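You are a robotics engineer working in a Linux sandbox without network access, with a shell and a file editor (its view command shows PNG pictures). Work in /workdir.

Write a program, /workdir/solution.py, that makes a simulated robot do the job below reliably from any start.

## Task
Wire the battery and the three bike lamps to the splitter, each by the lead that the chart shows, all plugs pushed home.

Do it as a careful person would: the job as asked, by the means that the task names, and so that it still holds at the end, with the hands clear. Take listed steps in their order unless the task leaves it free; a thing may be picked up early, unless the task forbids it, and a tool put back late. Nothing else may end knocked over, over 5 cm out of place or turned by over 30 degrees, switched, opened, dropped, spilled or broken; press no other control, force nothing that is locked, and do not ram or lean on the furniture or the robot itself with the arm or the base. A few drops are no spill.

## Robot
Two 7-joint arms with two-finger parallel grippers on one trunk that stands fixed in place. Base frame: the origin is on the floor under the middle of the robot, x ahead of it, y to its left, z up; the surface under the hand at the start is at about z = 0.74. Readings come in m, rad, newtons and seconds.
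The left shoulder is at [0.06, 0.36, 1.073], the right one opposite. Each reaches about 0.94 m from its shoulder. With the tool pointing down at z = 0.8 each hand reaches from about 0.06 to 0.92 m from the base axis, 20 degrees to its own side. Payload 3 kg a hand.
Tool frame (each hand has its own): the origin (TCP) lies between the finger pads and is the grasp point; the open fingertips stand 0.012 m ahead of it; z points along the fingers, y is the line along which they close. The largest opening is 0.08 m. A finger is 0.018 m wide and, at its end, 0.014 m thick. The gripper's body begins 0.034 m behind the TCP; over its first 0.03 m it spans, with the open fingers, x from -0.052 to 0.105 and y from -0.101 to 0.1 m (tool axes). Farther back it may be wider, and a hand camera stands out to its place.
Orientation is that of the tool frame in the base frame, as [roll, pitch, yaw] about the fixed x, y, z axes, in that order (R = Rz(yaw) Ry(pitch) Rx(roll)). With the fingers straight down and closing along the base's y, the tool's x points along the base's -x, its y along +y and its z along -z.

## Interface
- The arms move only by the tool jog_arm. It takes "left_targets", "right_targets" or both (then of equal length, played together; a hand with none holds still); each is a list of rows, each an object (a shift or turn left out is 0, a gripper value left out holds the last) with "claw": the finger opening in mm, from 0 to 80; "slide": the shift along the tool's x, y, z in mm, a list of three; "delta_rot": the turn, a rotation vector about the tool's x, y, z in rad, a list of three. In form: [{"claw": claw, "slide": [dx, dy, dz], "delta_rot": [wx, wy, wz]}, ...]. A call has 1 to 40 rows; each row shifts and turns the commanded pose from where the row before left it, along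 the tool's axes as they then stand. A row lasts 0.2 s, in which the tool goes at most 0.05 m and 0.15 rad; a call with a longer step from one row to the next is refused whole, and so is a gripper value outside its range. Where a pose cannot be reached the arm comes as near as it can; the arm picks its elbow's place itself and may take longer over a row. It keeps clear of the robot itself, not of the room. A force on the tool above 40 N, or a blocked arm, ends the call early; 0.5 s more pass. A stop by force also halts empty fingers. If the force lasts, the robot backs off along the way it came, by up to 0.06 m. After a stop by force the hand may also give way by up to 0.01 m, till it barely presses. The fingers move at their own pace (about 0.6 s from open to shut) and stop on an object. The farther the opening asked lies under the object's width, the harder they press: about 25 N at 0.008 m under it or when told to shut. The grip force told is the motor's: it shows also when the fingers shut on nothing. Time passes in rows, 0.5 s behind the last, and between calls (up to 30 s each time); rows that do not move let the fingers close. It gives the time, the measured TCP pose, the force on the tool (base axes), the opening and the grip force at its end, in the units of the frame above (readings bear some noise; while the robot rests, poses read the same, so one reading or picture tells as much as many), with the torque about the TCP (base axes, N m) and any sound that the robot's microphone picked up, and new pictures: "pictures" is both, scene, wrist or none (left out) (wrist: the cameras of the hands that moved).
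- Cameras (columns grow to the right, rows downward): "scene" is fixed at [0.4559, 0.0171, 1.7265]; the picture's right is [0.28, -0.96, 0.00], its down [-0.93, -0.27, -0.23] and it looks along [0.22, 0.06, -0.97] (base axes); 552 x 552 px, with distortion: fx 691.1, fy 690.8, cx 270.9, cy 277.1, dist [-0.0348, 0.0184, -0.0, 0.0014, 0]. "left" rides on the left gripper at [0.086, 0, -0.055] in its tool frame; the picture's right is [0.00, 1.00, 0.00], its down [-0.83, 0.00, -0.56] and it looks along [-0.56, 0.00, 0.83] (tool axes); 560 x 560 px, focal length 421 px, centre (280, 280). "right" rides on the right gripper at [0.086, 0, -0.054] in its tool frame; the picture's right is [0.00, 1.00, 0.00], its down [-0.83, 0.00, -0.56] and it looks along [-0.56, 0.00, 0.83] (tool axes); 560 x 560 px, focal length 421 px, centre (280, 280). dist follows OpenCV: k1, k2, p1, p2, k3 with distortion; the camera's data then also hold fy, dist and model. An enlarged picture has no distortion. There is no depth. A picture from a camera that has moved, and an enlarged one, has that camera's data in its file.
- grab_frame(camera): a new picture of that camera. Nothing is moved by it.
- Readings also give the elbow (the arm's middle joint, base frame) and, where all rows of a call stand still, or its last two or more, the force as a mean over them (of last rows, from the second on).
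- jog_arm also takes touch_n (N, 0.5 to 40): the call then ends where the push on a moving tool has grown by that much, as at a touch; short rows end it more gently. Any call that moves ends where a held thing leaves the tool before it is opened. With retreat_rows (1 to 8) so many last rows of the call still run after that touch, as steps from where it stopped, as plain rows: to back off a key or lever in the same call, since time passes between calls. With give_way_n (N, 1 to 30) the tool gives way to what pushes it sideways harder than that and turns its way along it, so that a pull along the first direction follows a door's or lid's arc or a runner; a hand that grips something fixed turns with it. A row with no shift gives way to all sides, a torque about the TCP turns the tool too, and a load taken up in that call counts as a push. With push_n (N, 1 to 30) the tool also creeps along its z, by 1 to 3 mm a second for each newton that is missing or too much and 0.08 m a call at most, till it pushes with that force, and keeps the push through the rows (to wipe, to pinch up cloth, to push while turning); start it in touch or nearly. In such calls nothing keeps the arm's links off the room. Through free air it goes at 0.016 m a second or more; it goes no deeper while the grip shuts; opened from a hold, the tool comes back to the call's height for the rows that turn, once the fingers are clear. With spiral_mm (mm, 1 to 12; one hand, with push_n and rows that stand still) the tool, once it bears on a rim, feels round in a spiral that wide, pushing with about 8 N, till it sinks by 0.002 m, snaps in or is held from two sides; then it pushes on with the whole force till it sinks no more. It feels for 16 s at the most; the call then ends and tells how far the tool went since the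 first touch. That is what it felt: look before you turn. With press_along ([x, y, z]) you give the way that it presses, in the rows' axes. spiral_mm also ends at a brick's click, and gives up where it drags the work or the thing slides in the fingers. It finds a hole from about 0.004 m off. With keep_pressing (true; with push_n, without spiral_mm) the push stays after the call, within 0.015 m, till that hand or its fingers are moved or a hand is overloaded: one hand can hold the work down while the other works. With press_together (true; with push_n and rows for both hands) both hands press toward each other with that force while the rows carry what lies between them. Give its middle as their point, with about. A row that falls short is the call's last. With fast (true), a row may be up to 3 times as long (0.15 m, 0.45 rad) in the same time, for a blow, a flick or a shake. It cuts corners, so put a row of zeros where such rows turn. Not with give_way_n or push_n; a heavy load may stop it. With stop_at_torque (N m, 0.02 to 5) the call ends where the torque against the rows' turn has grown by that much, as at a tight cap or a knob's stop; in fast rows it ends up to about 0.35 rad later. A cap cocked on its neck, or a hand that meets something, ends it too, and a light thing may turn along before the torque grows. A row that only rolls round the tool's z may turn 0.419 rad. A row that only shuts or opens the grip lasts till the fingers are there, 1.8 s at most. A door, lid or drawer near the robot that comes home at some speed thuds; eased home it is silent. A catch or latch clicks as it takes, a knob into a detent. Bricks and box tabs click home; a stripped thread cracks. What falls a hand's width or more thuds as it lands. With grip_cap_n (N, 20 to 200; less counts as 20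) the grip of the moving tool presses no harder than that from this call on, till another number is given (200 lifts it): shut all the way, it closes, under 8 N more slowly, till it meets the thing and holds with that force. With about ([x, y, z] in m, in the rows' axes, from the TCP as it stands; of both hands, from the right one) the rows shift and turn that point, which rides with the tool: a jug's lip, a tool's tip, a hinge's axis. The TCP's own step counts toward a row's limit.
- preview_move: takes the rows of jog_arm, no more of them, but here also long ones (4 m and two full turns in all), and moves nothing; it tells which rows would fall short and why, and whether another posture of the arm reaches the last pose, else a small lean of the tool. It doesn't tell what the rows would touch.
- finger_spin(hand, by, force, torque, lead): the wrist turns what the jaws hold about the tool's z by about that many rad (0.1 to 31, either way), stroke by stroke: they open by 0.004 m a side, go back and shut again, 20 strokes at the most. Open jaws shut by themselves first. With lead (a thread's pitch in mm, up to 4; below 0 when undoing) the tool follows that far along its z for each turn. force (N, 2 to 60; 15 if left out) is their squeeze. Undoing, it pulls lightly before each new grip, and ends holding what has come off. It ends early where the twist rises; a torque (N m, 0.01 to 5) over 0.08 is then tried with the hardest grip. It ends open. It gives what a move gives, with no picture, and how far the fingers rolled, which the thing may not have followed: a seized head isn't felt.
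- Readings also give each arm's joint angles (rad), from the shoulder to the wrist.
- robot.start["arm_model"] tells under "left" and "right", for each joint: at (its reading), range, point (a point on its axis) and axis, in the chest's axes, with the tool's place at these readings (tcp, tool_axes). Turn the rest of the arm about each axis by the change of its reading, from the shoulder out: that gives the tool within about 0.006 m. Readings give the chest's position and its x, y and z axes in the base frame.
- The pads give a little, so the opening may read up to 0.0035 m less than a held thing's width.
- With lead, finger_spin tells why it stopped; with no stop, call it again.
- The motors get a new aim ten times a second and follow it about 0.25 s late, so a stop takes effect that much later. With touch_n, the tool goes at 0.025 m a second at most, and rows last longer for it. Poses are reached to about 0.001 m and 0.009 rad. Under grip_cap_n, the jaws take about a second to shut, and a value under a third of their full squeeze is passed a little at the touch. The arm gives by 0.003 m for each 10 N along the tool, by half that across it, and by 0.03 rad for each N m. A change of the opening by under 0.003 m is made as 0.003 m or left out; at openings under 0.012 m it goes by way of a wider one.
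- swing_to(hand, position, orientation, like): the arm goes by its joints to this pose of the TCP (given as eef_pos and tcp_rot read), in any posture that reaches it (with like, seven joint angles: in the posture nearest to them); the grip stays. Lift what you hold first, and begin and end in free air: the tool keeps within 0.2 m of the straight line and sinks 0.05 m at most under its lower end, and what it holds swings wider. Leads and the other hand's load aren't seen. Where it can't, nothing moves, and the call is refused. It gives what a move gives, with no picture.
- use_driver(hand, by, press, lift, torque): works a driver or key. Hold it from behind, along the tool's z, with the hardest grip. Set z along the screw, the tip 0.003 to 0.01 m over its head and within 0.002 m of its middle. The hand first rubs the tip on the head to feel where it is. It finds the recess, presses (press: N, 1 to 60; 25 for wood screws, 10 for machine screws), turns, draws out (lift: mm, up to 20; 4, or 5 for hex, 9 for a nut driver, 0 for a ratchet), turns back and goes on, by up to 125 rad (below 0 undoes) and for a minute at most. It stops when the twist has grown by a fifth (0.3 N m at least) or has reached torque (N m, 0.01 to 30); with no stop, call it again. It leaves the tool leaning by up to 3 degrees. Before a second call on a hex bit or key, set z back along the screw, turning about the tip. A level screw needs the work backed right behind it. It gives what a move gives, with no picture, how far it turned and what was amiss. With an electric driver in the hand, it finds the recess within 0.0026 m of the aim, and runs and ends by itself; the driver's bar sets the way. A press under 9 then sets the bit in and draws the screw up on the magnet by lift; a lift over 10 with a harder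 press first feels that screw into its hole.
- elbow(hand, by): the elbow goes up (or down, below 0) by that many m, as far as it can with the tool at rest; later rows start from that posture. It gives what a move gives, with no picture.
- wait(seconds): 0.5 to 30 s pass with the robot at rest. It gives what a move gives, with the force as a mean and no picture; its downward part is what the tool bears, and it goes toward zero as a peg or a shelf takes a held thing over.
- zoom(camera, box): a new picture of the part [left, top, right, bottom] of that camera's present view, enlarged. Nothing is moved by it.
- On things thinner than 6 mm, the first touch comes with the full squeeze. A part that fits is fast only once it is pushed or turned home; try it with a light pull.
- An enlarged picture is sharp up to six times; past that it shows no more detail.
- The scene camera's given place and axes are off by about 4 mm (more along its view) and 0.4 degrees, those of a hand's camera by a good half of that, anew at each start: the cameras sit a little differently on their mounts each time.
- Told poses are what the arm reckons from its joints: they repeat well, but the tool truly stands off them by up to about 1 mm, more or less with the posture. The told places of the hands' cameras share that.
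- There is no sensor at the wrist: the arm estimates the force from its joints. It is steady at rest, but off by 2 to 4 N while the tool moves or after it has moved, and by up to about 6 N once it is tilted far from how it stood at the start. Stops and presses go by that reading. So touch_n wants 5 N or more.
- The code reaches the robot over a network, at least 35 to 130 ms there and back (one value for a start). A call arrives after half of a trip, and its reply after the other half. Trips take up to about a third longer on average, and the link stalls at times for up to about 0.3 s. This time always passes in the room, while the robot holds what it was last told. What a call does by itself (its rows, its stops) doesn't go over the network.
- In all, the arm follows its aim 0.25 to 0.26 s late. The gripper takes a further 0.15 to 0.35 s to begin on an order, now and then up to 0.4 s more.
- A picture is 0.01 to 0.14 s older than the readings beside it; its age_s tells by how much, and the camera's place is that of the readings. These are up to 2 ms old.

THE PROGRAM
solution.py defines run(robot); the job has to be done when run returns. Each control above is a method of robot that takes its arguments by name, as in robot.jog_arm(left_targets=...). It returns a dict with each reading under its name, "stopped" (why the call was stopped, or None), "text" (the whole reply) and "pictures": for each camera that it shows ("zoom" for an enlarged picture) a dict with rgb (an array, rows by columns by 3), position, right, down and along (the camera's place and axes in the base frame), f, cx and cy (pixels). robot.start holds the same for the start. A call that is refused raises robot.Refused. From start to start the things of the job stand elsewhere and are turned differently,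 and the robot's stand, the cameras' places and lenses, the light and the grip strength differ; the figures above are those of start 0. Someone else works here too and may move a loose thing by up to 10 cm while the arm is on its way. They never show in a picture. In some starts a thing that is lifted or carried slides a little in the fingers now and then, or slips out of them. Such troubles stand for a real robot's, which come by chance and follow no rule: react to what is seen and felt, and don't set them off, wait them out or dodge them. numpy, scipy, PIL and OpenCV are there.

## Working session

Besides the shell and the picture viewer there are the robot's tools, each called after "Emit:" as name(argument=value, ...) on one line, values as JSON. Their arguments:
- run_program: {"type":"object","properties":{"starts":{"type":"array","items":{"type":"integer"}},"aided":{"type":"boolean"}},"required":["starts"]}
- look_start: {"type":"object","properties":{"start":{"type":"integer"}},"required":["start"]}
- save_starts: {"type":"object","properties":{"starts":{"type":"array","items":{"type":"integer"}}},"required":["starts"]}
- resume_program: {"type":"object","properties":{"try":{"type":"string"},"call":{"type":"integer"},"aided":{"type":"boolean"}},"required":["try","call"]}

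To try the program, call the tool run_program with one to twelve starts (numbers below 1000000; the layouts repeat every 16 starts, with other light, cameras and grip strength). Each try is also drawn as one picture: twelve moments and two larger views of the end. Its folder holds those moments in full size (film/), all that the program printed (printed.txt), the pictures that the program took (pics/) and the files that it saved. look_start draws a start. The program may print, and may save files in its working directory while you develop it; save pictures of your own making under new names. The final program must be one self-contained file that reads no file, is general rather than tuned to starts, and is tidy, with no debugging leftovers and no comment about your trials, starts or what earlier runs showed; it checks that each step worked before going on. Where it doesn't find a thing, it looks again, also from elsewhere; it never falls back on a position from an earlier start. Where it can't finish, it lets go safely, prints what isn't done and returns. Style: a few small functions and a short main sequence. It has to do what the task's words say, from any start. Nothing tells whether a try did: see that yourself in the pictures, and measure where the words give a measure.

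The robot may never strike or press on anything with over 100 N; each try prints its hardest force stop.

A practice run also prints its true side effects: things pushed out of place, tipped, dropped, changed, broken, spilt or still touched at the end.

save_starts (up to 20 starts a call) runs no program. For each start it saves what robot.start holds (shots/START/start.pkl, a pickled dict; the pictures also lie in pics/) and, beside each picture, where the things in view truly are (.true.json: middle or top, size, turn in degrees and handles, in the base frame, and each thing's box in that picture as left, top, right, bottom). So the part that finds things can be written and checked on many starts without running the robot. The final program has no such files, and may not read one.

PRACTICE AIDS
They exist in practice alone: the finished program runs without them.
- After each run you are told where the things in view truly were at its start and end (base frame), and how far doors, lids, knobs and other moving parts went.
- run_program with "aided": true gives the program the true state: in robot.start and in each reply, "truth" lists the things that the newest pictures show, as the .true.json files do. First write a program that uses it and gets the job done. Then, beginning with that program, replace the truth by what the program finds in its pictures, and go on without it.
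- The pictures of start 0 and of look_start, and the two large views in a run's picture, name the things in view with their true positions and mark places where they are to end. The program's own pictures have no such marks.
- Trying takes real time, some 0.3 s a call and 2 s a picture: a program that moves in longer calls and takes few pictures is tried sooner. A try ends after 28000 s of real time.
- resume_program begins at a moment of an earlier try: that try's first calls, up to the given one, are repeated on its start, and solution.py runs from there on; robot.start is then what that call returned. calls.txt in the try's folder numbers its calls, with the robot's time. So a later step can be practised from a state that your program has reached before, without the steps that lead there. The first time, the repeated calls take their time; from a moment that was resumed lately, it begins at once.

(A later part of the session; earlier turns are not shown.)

Emit:
run_program(starts=[80,81,84,85,86,87,88,89,90,91,98,99])

```text
start 80: the program ran to its end; ended at 627 s after 279 calls; force stops 0; side effects: none; picture: runs/036_start80/film.png
truly, at the start (base frame, m): blue lead middle [0.719, 0.017, 0.743]; blue plug middle [0.73, 0.218, 0.746], turned -3.0 degrees; blue plug middle [0.708, -0.185, 0.746], turned 177.0 degrees; red lead middle [0.698, 0.174, 0.743]; red plug middle [0.704, 0.37, 0.746], turned -16.0 degrees; red plug middle [0.707, -0.026, 0.746], turned 175.0 degrees; white lead middle [0.677, 0.084, 0.744]; white plug middle [0.742, 0.272, 0.746], turned -31.0 degrees; white plug middle [0.659, -0.114, 0.746], turned -178.0 degrees; yellow lead middle [0.612, 0.077, 0.743]; yellow plug middle [0.611, 0.279, 0.746],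 turned 0.0 degrees; yellow plug middle [0.612, -0.124, 0.746], turned -180.0 degrees; pedal platform middle [0.777, 0.51, 0.81], turned -90.0 degrees; spindle nut middle [0.694, 0.54, 0.763], turned -90.0 degrees
truly, at the end (base frame, m): blue lead middle [0.644, -0.008, 0.763]; blue plug middle [0.749, 0.023, 0.782], turned -90.0 degrees; blue plug middle [0.749, -0.053, 0.782], turned -91.0 degrees; red lead middle [0.654, 0.195, 0.76]; red plug middle [0.749, 0.292, 0.782], turned -90.0 degrees; red plug middle [0.749, 0.099, 0.782], turned -89.0 degrees; white lead middle [0.651, -0.036, 0.768]; white plug middle [0.749, 0.061, 0.782], turned -89.0 degrees; white plug middle [0.749, -0.132, 0.782], turned -90.0 degrees; yellow lead middle [0.645, 0.166, 0.762]; yellow plug middle [0.749, 0.208, 0.782], turned -90.0 degrees; yellow plug middle [0.749, 0.137, 0.782], turned -90.0 degrees; pedal platform middle [0.777, 0.51, 0.81], turned -90.0 degrees; wiring chart middle [0.948, 0.034, 0.873], turned -96.0 degrees
All eight plugs are home.

start 81: the program ran to its end; ended at 611 s after 267 calls; force stops 0; side effects: none; picture: runs/036_start81/film.png
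truly, at the start (base frame, m): blue lead middle [0.642, 0.003, 0.743]; blue plug middle [0.64, 0.205, 0.746], turned 0.0 degrees; blue plug middle [0.643, -0.199, 0.746], turned -180.0 degrees; red lead middle [0.597, 0.072, 0.743]; red plug middle [0.607, 0.273, 0.746], turned -2.0 degrees; red plug middle [0.59, -0.13, 0.746], turned 179.0 degrees; white lead middle [0.572, -0.029, 0.743]; white plug middle [0.547, 0.171, 0.746], turned 7.0 degrees; white plug middle [0.598, -0.229, 0.746], turned -172.0 degrees; yellow lead middle [0.477, 0.007, 0.743]; yellow plug middle [0.477, 0.209, 0.746], turned 0.0 degrees; yellow plug middle [0.476, -0.195, 0.746], turned 180.0 degrees; pedal platform middle [0.677, 0.46, 0.81], turned -90.0 degrees; spindle nut middle [0.594, 0.49, 0.763], turned -90.0 degrees; wiring chart middle [0.856, 0.087, 0.873], turned -88.0 degrees
truly, at the end (base frame, m): blue lead middle [0.544, -0.059, 0.762]; blue plug middle [0.649, -0.027, 0.782], turned -90.0 degrees; blue plug middle [0.649, -0.103, 0.782], turned -90.0 degrees; red lead middle [0.554, 0.146, 0.76]; red plug middle [0.649, 0.242, 0.782], turned -90.0 degrees; red plug middle [0.649, 0.049, 0.782], turned -90.0 degrees; white lead middle [0.552, -0.086, 0.767]; white plug middle [0.649, 0.011, 0.782], turned -90.0 degrees; white plug middle [0.649, -0.182, 0.782], turned -90.0 degrees; yellow lead middle [0.545, 0.114, 0.762]; yellow plug middle [0.649, 0.158, 0.782], turned -90.0 degrees; yellow plug middle [0.649, 0.087, 0.782], turned -90.0 degrees; pedal platform middle [0.677, 0.46, 0.81], turned -90.0 degrees; wiring chart middle [0.856, 0.087, 0.873], turned -88.0 degrees
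All eight plugs are home.

start 84: the program ran to its end; ended at 598 s after 266 calls; force stops 0; side effects: none; picture: runs/036_start84/film.png
truly, at the start (base frame, m): blue lead middle [0.683, -0.102, 0.743]; blue plug middle [0.695, 0.1, 0.746], turned -5.0 degrees; blue plug middle [0.678, -0.303, 0.746], turned 179.0 degrees; red lead middle [0.665, -0.033, 0.743]; red plug middle [0.687, 0.167, 0.746], turned -7.0 degrees; red plug middle [0.645, -0.234, 0.746], turned 174.0 degrees; white lead middle [0.581, -0.008, 0.743]; white plug middle [0.642, 0.184, 0.746], turned -16.0 degrees; white plug middle [0.522, -0.201, 0.746], turned 165.0 degrees; yellow lead middle [0.547, -0.11, 0.744]; yellow plug middle [0.565, 0.09, 0.746], turned -14.0 degrees; yellow plug middle [0.535, -0.312, 0.746], turned 172.0 degrees; pedal platform middle [0.727, 0.36, 0.81], turned -90.0 degrees; spindle nut middle [0.644, 0.39, 0.763], turned -90.0 degrees
truly, at the end (base frame, m): blue lead middle [0.594, -0.157, 0.762]; blue plug middle [0.699, -0.127, 0.782], turned -91.0 degrees; blue plug middle [0.699, -0.203, 0.782], turned -90.0 degrees; red lead middle [0.603, 0.047, 0.76]; red plug middle [0.699, 0.142, 0.782], turned -90.0 degrees; red plug middle [0.699, -0.051, 0.782], turned -90.0 degrees; white lead middle [0.602, -0.186, 0.767]; white plug middle [0.699, -0.089, 0.782], turned -90.0 degrees; white plug middle [0.699, -0.282, 0.782], turned -90.0 degrees; yellow lead middle [0.595, 0.014, 0.761]; yellow plug middle [0.699, 0.058, 0.782], turned -90.0 degrees; yellow plug middle [0.699, -0.013, 0.782], turned -90.0 degrees; pedal platform middle [0.727, 0.36, 0.81], turned -90.0 degrees; spindle nut middle [0.644, 0.39, 0.763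], turned -90.0 degrees; wiring chart middle [0.916, -0.136, 0.873], turned -86.0 degrees
All eight plugs are home.

start 85: the program ran to its end; ended at 592 s after 268 calls; force stops 0; side effects: none; picture: runs/036_start85/film.png
truly, at the start (base frame, m): blue lead middle [0.739, 0.11, 0.743]; blue plug middle [0.732, 0.311, 0.746], turned 2.0 degrees; blue plug middle [0.745, -0.092, 0.746], turned -178.0 degrees; red lead middle [0.708, 0.199, 0.743]; red plug middle [0.714, 0.401, 0.746], turned -1.0 degrees; red plug middle [0.704, -0.003, 0.746], turned 179.0 degrees; white lead middle [0.626, 0.017, 0.743]; white plug middle [0.647, 0.218, 0.746], turned -6.0 degrees; white plug middle [0.605, -0.183, 0.746], turned 173.0 degrees; yellow lead middle [0.609, 0.126, 0.743]; yellow plug middle [0.623, 0.327, 0.746], turned -3.0 degrees; yellow plug middle [0.562, -0.069, 0.746], turned 156.0 degrees; pedal platform middle [0.777, 0.51, 0.81], turned -90.0 degrees; spindle nut middle [0.694, 0.54, 0.763], turned -90.0 degrees; wiring chart middle [0.971, 0.072, 0.873], turned -89.0 degrees
truly, at the end (base frame, m): blue lead middle [0.644, -0.008, 0.762]; blue plug middle [0.749, 0.023, 0.782], turned -90.0 degrees; blue plug middle [0.749, -0.053, 0.782], turned -90.0 degrees; red lead middle [0.653, 0.196, 0.76]; red plug middle [0.748, 0.292, 0.781], turned -92.0 degrees; red plug middle [0.749, 0.099, 0.782], turned -90.0 degrees; white lead middle [0.652, -0.035, 0.767]; white plug middle [0.749, 0.061, 0.782], turned -90.0 degrees; white plug middle [0.749, -0.132, 0.782], turned -90.0 degrees; yellow lead middle [0.645, 0.166, 0.762]; yellow plug middle [0.749, 0.208, 0.782], turned -90.0 degrees; yellow plug middle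 [0.749, 0.137, 0.782], turned -90.0 degrees; pedal platform middle [0.777, 0.51, 0.81], turned -90.0 degrees; spindle nut middle [0.694, 0.54, 0.763], turned -90.0 degrees; wiring chart middle [0.971, 0.072, 0.873], turned -89.0 degrees
All eight plugs are home.

start 86: the program ran to its end; ended at 573 s after 261 calls; force stops 0; side effects: none; picture: runs/036_start86/film.png
truly, at the start (base frame, m): blue lead middle [0.585, 0.01, 0.743]; blue plug middle [0.596, 0.211, 0.746], turned -3.0 degrees; blue plug middle [0.573, -0.192, 0.746], turned 177.0 degrees; red lead middle [0.534, 0.043, 0.743]; red plug middle [0.528, 0.245, 0.746], turned 2.0 degrees; red plug middle [0.54, -0.159, 0.746], turned -178.0 degrees; white lead middle [0.487, -0.068, 0.744]; white plug middle [0.411, 0.11, 0.746], turned 41.0 degrees; white plug middle [0.502, -0.266, 0.746], turned -179.0 degrees; yellow lead middle [0.494, 0.12, 0.743]; yellow plug middle [0.514, 0.32, 0.746], turned -6.0 degrees; yellow plug middle [0.474, -0.081, 0.746], turned 174.0 degrees; pedal platform middle [0.627, 0.41, 0.81], turned -90.0 degrees; spindle nut middle [0.544, 0.44, 0.763], turned -90.0 degrees; wiring chart middle [0.794, -0.006, 0.873], turned -93.0 degrees
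truly, at the end (base frame, m): blue lead middle [0.493, -0.107, 0.764]; blue plug middle [0.599, -0.077, 0.782], turned -89.0 degrees; blue plug middle [0.599, -0.153, 0.782], turned -90.0 degrees; red lead middle [0.503, 0.095, 0.76]; red plug middle [0.599, 0.192, 0.782], turned -90.0 degrees; red plug middle [0.599, -0.001, 0.782], turned -90.0 degrees; white lead middle [0.501, -0.136, 0.769]; white plug middle [0.599, -0.039, 0.782], turned -90.0 degrees; white plug middle [0.599, -0.232, 0.782], turned -90.0 degrees; yellow lead middle [0.495, 0.064, 0.762]; yellow plug middle [0.599, 0.108, 0.782], turned -90.0 degrees; yellow plug middle [0.599, 0.037, 0.782], turned -90.0 degrees; pedal platform middle [0.627, 0.41, 0.81], turned -90.0 degrees; wiring chart middle [0.794, -0.006, 0.873], turned -93.0 degrees
All eight plugs are home.

start 87: the program ran to its end; ended at 665 s after 287 calls; force stops 0; side effects: none; picture: runs/036_start87/film.png
truly, at the start (base frame, m): blue lead middle [0.638, -0.035, 0.743]; blue plug middle [0.638, 0.166, 0.746], turned 0.0 degrees; blue plug middle [0.638, -0.237, 0.746], turned 180.0 degrees; red lead middle [0.55, -0.006, 0.744]; red plug middle [0.559, 0.195, 0.746], turned 6.0 degrees; red plug middle [0.563, -0.203, 0.746], turned -159.0 degrees; white lead middle [0.598, -0.137, 0.743]; white plug middle [0.603, 0.065, 0.746], turned -1.0 degrees; white plug middle [0.594, -0.339, 0.746], turned 180.0 degrees; yellow lead middle [0.569, -0.071, 0.744]; yellow plug middle [0.541, 0.129, 0.746], turned -1.0 degrees; yellow plug middle [0.611, -0.268, 0.747], turned -172.0 degrees; pedal platform middle [0.677, 0.36, 0.81], turned -90.0 degrees; spindle nut middle [0.594, 0.39, 0.763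], turned -90.0 degrees; wiring chart middle [0.868, -0.076, 0.873], turned -86.0 degrees; leaflet middle [0.885, 0.53, 0.873], turned -90.0 degrees
truly, at the end (base frame, m): blue lead middle [0.543, -0.154, 0.764]; blue plug middle [0.649, -0.127, 0.782], turned -90.0 degrees; blue plug middle [0.649, -0.203, 0.782], turned -90.0 degrees; red lead middle [0.551, 0.044, 0.769]; red plug middle [0.649, 0.142, 0.782], turned 90.0 degrees; red plug middle [0.649, -0.051, 0.782], turned 90.0 degrees; white lead middle [0.551, -0.182, 0.767]; white plug middle [0.649, -0.089, 0.782], turned -90.0 degrees; white plug middle [0.649, -0.282, 0.782], turned -90.0 degrees; yellow lead middle [0.545, 0.014, 0.761]; yellow plug middle [0.649, 0.058, 0.782], turned -90.0 degrees; yellow plug middle [0.649, -0.013, 0.782], turned -90.0 degrees; pedal platform middle [0.677, 0.36, 0.81], turned -90.0 degrees; wiring chart middle [0.868, -0.076, 0.873], turned -86.0 degrees
All eight plugs are home.

start 88: the program ran to its end; ended at 625 s after 282 calls; force stops 0; side effects: none; picture: runs/036_start88/film.png
truly, at the start (base frame, m): blue lead middle [0.581, -0.028, 0.743]; blue plug middle [0.574, 0.174, 0.746], turned 2.0 degrees; blue plug middle [0.587, -0.229, 0.746], turned -178.0 degrees; red lead middle [0.559, -0.118, 0.743]; red plug middle [0.555, 0.084, 0.746], turned 1.0 degrees; red plug middle [0.564, -0.32, 0.746], turned -179.0 degrees; white lead middle [0.513, -0.102, 0.743]; white plug middle [0.512, 0.1, 0.746], turned 1.0 degrees; white plug middle [0.515, -0.304, 0.746], turned -180.0 degrees; yellow lead middle [0.479, 0.049, 0.743]; yellow plug middle [0.494, 0.251, 0.746], turned -4.0 degrees; yellow plug middle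 [0.463, -0.152, 0.746], turned 176.0 degrees; pedal platform middle [0.627, 0.36, 0.81], turned -90.0 degrees; wiring chart middle [0.805, -0.103, 0.873], turned -84.0 degrees; spindle nut middle [0.544, 0.39, 0.763], turned -90.0 degrees
truly, at the end (base frame, m): blue lead middle [0.494, -0.159, 0.762]; blue plug middle [0.599, -0.127, 0.782], turned -90.0 degrees; blue plug middle [0.599, -0.203, 0.782], turned -90.0 degrees; red lead middle [0.503, 0.046, 0.76]; red plug middle [0.599, 0.142, 0.782], turned -90.0 degrees; red plug middle [0.599, -0.051, 0.782], turned -90.0 degrees; white lead middle [0.502, -0.185, 0.767]; white plug middle [0.599, -0.089, 0.782], turned -90.0 degrees; white plug middle [0.599, -0.282, 0.782], turned -90.0 degrees; yellow lead middle [0.495, 0.015, 0.762]; yellow plug middle [0.599, 0.058, 0.782], turned -90.0 degrees; yellow plug middle [0.599, -0.013, 0.782], turned -90.0 degrees; pedal platform middle [0.627, 0.36, 0.81], turned -90.0 degrees; wiring chart middle [0.805, -0.103, 0.873], turned -84.0 degrees
All eight plugs are home.

start 89: the program ran to its end; ended at 602 s after 269 calls; force stops 0; side effects: none; picture: runs/036_start89/film.png
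truly, at the start (base frame, m): blue lead middle [0.584, -0.057, 0.743]; blue plug middle [0.566, 0.142, 0.747], turned 17.0 degrees; blue plug middle [0.58, -0.259, 0.746], turned -178.0 degrees; red lead middle [0.575, 0.049, 0.744]; red plug middle [0.583, 0.25, 0.746], turned 0.0 degrees; red plug middle [0.548, -0.15, 0.746], turned 166.0 degrees; white lead middle [0.495, -0.089, 0.743]; white plug middle [0.527, 0.11, 0.746], turned -15.0 degrees; white plug middle [0.478, -0.29, 0.746], turned 175.0 degrees; yellow lead middle [0.488, 0.03, 0.743]; yellow plug middle [0.52, 0.229, 0.747], turned -9.0 degrees; yellow plug middle [0.457, -0.17, 0.747], turned 171.0 degrees; pedal platform middle [0.627, 0.41, 0.81], turned -90.0 degrees; spindle nut middle [0.544, 0.44, 0.763], turned -90.0 degrees; wiring chart middle [0.801, -0.035, 0.873], turned -86.0 degrees
truly, at the end (base frame, m): blue lead middle [0.494, -0.108, 0.762]; blue plug middle [0.599, -0.077, 0.782], turned -90.0 degrees; blue plug middle [0.599, -0.153, 0.782], turned -90.0 degrees; red lead middle [0.503, 0.093, 0.764]; red plug middle [0.599, 0.192, 0.782], turned 90.0 degrees; red plug middle [0.599, -0.001, 0.783], turned 92.0 degrees; white lead middle [0.502, -0.135, 0.767]; white plug middle [0.599, -0.039, 0.782], turned -90.0 degrees; white plug middle [0.599, -0.232, 0.782], turned -90.0 degrees; yellow lead middle [0.494, 0.067, 0.762]; yellow plug middle [0.599, 0.108, 0.782], turned -90.0 degrees; yellow plug middle [0.599, 0.037, 0.782], turned -90.0 degrees; pedal platform middle [0.627, 0.41, 0.81], turned -90.0 degrees; wiring chart middle [0.801, -0.035, 0.873], turned -86.0 degrees
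All eight plugs are home.

start 90: the program ran to its end; ended at 590 s after 260 calls; force stops 0; side effects: none; picture: runs/036_start90/film.png
truly, at the start (base frame, m): blue lead middle [0.555, -0.108, 0.743]; blue plug middle [0.559, 0.094, 0.746], turned -1.0 degrees; blue plug middle [0.55, -0.31, 0.746], turned 179.0 degrees; red lead middle [0.54, 0.008, 0.743]; red plug middle [0.554, 0.209, 0.746], turned -4.0 degrees; red plug middle [0.527, -0.193, 0.746], turned 176.0 degrees; white lead middle [0.499, -0.119, 0.743]; white plug middle [0.495, 0.083, 0.746], turned 1.0 degrees; white plug middle [0.504, -0.321, 0.746], turned -179.0 degrees; yellow lead middle [0.464, 0.025, 0.743]; yellow plug middle [0.498, 0.224, 0.746], turned -10.0 degrees; yellow plug middle [0.43, -0.174, 0.746], turned 170.0 degrees; wiring chart middle [0.81, -0.036, 0.873], turned -96.0 degrees; pedal platform middle [0.627, 0.36, 0.81], turned -90.0 degrees; spindle nut middle [0.544, 0.39, 0.763], turned -90.0 degrees
truly, at the end (base frame, m): blue lead middle [0.494, -0.158, 0.762]; blue plug middle [0.599, -0.127, 0.782], turned -90.0 degrees; blue plug middle [0.599, -0.203, 0.782], turned -90.0 degrees; red lead middle [0.503, 0.046, 0.76]; red plug middle [0.599, 0.142, 0.782], turned -89.0 degrees; red plug middle [0.599, -0.051, 0.782], turned -90.0 degrees; white lead middle [0.502, -0.186, 0.767]; white plug middle [0.599, -0.089, 0.782], turned -90.0 degrees; white plug middle [0.599, -0.282, 0.782], turned -90.0 degrees; yellow lead middle [0.495, 0.014, 0.761]; yellow plug middle [0.598, 0.058, 0.781], turned -90.0 degrees; yellow plug middle [0.599, -0.013, 0.782], turned -90.0 degrees; pedal platform middle [0.627, 0.36, 0.81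], turned -90.0 degrees; spindle nut middle [0.544, 0.39, 0.763], turned -90.0 degrees; wiring chart middle [0.81, -0.036, 0.873], turned -96.0 degrees
All eight plugs are home.

start 91: the program ran to its end; ended at 626 s after 273 calls; force stops 0; side effects: none; picture: runs/036_start91/film.png
truly, at the start (base frame, m): blue lead middle [0.637, 0.022, 0.743]; blue plug middle [0.639, 0.223, 0.746], turned -1.0 degrees; blue plug middle [0.634, -0.18, 0.746], turned 179.0 degrees; red lead middle [0.597, 0.114, 0.743]; red plug middle [0.592, 0.315, 0.746], turned 1.0 degrees; red plug middle [0.603, -0.088, 0.746], turned -179.0 degrees; white lead middle [0.553, 0.015, 0.743]; white plug middle [0.564, 0.217, 0.746], turned -3.0 degrees; white plug middle [0.543, -0.186, 0.746], turned 177.0 degrees; yellow lead middle [0.53, 0.162, 0.743]; yellow plug middle [0.523, 0.364, 0.746], turned 2.0 degrees; yellow plug middle [0.536, -0.04, 0.746], turned -178.0 degrees; pedal platform middle [0.677, 0.51, 0.81], turned -90.0 degrees; wiring chart middle [0.856, 0.162, 0.873], turned -84.0 degrees
truly, at the end (base frame, m): blue lead middle [0.544, -0.009, 0.762]; blue plug middle [0.649, 0.023, 0.782], turned -90.0 degrees; blue plug middle [0.649, -0.053, 0.782], turned -90.0 degrees; red lead middle [0.554, 0.196, 0.76]; red plug middle [0.649, 0.292, 0.782], turned -90.0 degrees; red plug middle [0.649, 0.099, 0.782], turned -90.0 degrees; white lead middle [0.555, -0.019, 0.77]; white plug middle [0.649, 0.061, 0.782], turned 90.0 degrees; white plug middle [0.649, -0.132, 0.782], turned 90.0 degrees; yellow lead middle [0.56, 0.131, 0.769]; yellow plug middle [0.649, 0.208, 0.782], turned 90.0 degrees; yellow plug middle [0.649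, 0.137, 0.782], turned 90.0 degrees; pedal platform middle [0.677, 0.51, 0.81], turned -90.0 degrees; wiring chart middle [0.856, 0.162, 0.873], turned -84.0 degrees
All eight plugs are home.

start 98: the program ran to its end; ended at 664 s after 296 calls; force stops 0; side effects: none; picture: runs/036_start98/film.png
truly, at the start (base frame, m): blue lead middle [0.577, -0.023, 0.744]; blue plug middle [0.57, 0.179, 0.747], turned 1.0 degrees; blue plug middle [0.58, -0.225, 0.746], turned -179.0 degrees; red lead middle [0.563, 0.044, 0.743]; red plug middle [0.595, 0.243, 0.746], turned -8.0 degrees; red plug middle [0.535, -0.156, 0.746], turned 171.0 degrees; white lead middle [0.482, -0.076, 0.744]; white plug middle [0.442, 0.12, 0.746], turned 7.0 degrees; white plug middle [0.518, -0.274, 0.746], turned -170.0 degrees; yellow lead middle [0.496, 0.034, 0.743]; yellow plug middle [0.507, 0.235, 0.746], turned -5.0 degrees; yellow plug middle [0.473, -0.167, 0.746], turned 172.0 degrees; pedal platform middle [0.627, 0.41, 0.81], turned -90.0 degrees; wiring chart middle [0.831, 0.003, 0.873], turned -91.0 degrees
truly, at the end (base frame, m): blue lead middle [0.494, -0.116, 0.765]; blue plug middle [0.599, -0.077, 0.782], turned 90.0 degrees; blue plug middle [0.599, -0.153, 0.782], turned 76.0 degrees; red lead middle [0.503, 0.094, 0.761]; red plug middle [0.599, 0.192, 0.782], turned -89.0 degrees; red plug middle [0.599, -0.001, 0.782], turned -90.0 degrees; white lead middle [0.501, -0.134, 0.771]; white plug middle [0.599, -0.039, 0.782], turned -90.0 degrees; white plug middle [0.599, -0.232, 0.782], turned -90.0 degrees; yellow lead middle [0.495, 0.064, 0.762]; yellow plug middle [0.599, 0.108, 0.782], turned -89.0 degrees; yellow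 plug middle [0.599, 0.037, 0.782], turned -89.0 degrees; pedal platform middle [0.627, 0.41, 0.81], turned -90.0 degrees; wiring chart middle [0.831, 0.003, 0.873], turned -91.0 degrees
All eight plugs are home.

start 99: the program ran to its end; ended at 637 s after 278 calls; force stops 0; side effects: none; picture: runs/036_start99/film.png
truly, at the start (base frame, m): blue lead middle [0.586, -0.015, 0.743]; blue plug middle [0.592, 0.187, 0.746], turned -2.0 degrees; blue plug middle [0.578, -0.216, 0.746], turned 178.0 degrees; red lead middle [0.547, 0.081, 0.744]; red plug middle [0.572, 0.281, 0.746], turned -1.0 degrees; red plug middle [0.526, -0.119, 0.746], turned 177.0 degrees; white lead middle [0.473, -0.035, 0.743]; white plug middle [0.508, 0.164, 0.746], turned -10.0 degrees; white plug middle [0.439, -0.234, 0.746], turned 170.0 degrees; yellow lead middle [0.551, 0.077, 0.743]; yellow plug middle [0.512, 0.274, 0.746], turned 1.0 degrees; yellow plug middle [0.595, -0.12, 0.747], turned -172.0 degrees; pedal platform middle [0.627, 0.46, 0.81], turned -90.0 degrees; spindle nut middle [0.544, 0.49, 0.763], turned -90.0 degrees; wiring chart middle [0.806, 0.038, 0.873], turned -94.0 degrees
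truly, at the end (base frame, m): blue lead middle [0.494, -0.057, 0.762]; blue plug middle [0.599, -0.027, 0.782], turned -90.0 degrees; blue plug middle [0.599, -0.103, 0.782], turned -90.0 degrees; red lead middle [0.502, 0.146, 0.765]; red plug middle [0.599, 0.242, 0.782], turned -90.0 degrees; red plug middle [0.599, 0.049, 0.782], turned -90.0 degrees; white lead middle [0.502, -0.085, 0.767]; white plug middle [0.599, 0.011, 0.782], turned -90.0 degrees; white plug middle [0.599, -0.182, 0.782], turned -90.0 degrees; yellow lead middle [0.495, 0.112, 0.761]; yellow plug middle [0.599, 0.158, 0.782], turned -91.0 degrees; yellow plug middle [0.599, 0.087, 0.782], turned -90.0 degrees; pedal platform middle [0.627, 0.46, 0.81], turned -90.0 degrees; wiring chart middle [0.806, 0.038, 0.873], turned -94.0 degrees
All eight plugs are home.
```

```bash
cd /workdir && cmp solution.py dev/final_v3.py && wc -l solution.py && ls runs | tail -15 && ls runs/036_start98 runs/036_start98/film && tail -30 runs/036_start98/printed.txt
```

```text
853 solution.py
033_start83
034_start75
035_start75
036_start80
036_start81
036_start84
036_start85
036_start86
036_start87
036_start88
036_start89
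036_start90
036_start91
036_start98
036_start99
runs/036_start98:
calls.txt
film
film.png
pics
printed.txt
solution.py

runs/036_start98/film:
00_0s.png
01_24s.png
02_64s.png
03_86s.png
04_112s.png
05_149s.png
06_211s.png
07_265s.png
08_334s.png
09_419s.png
10_578s.png
11_664s.png
All eight plugs are home.
```

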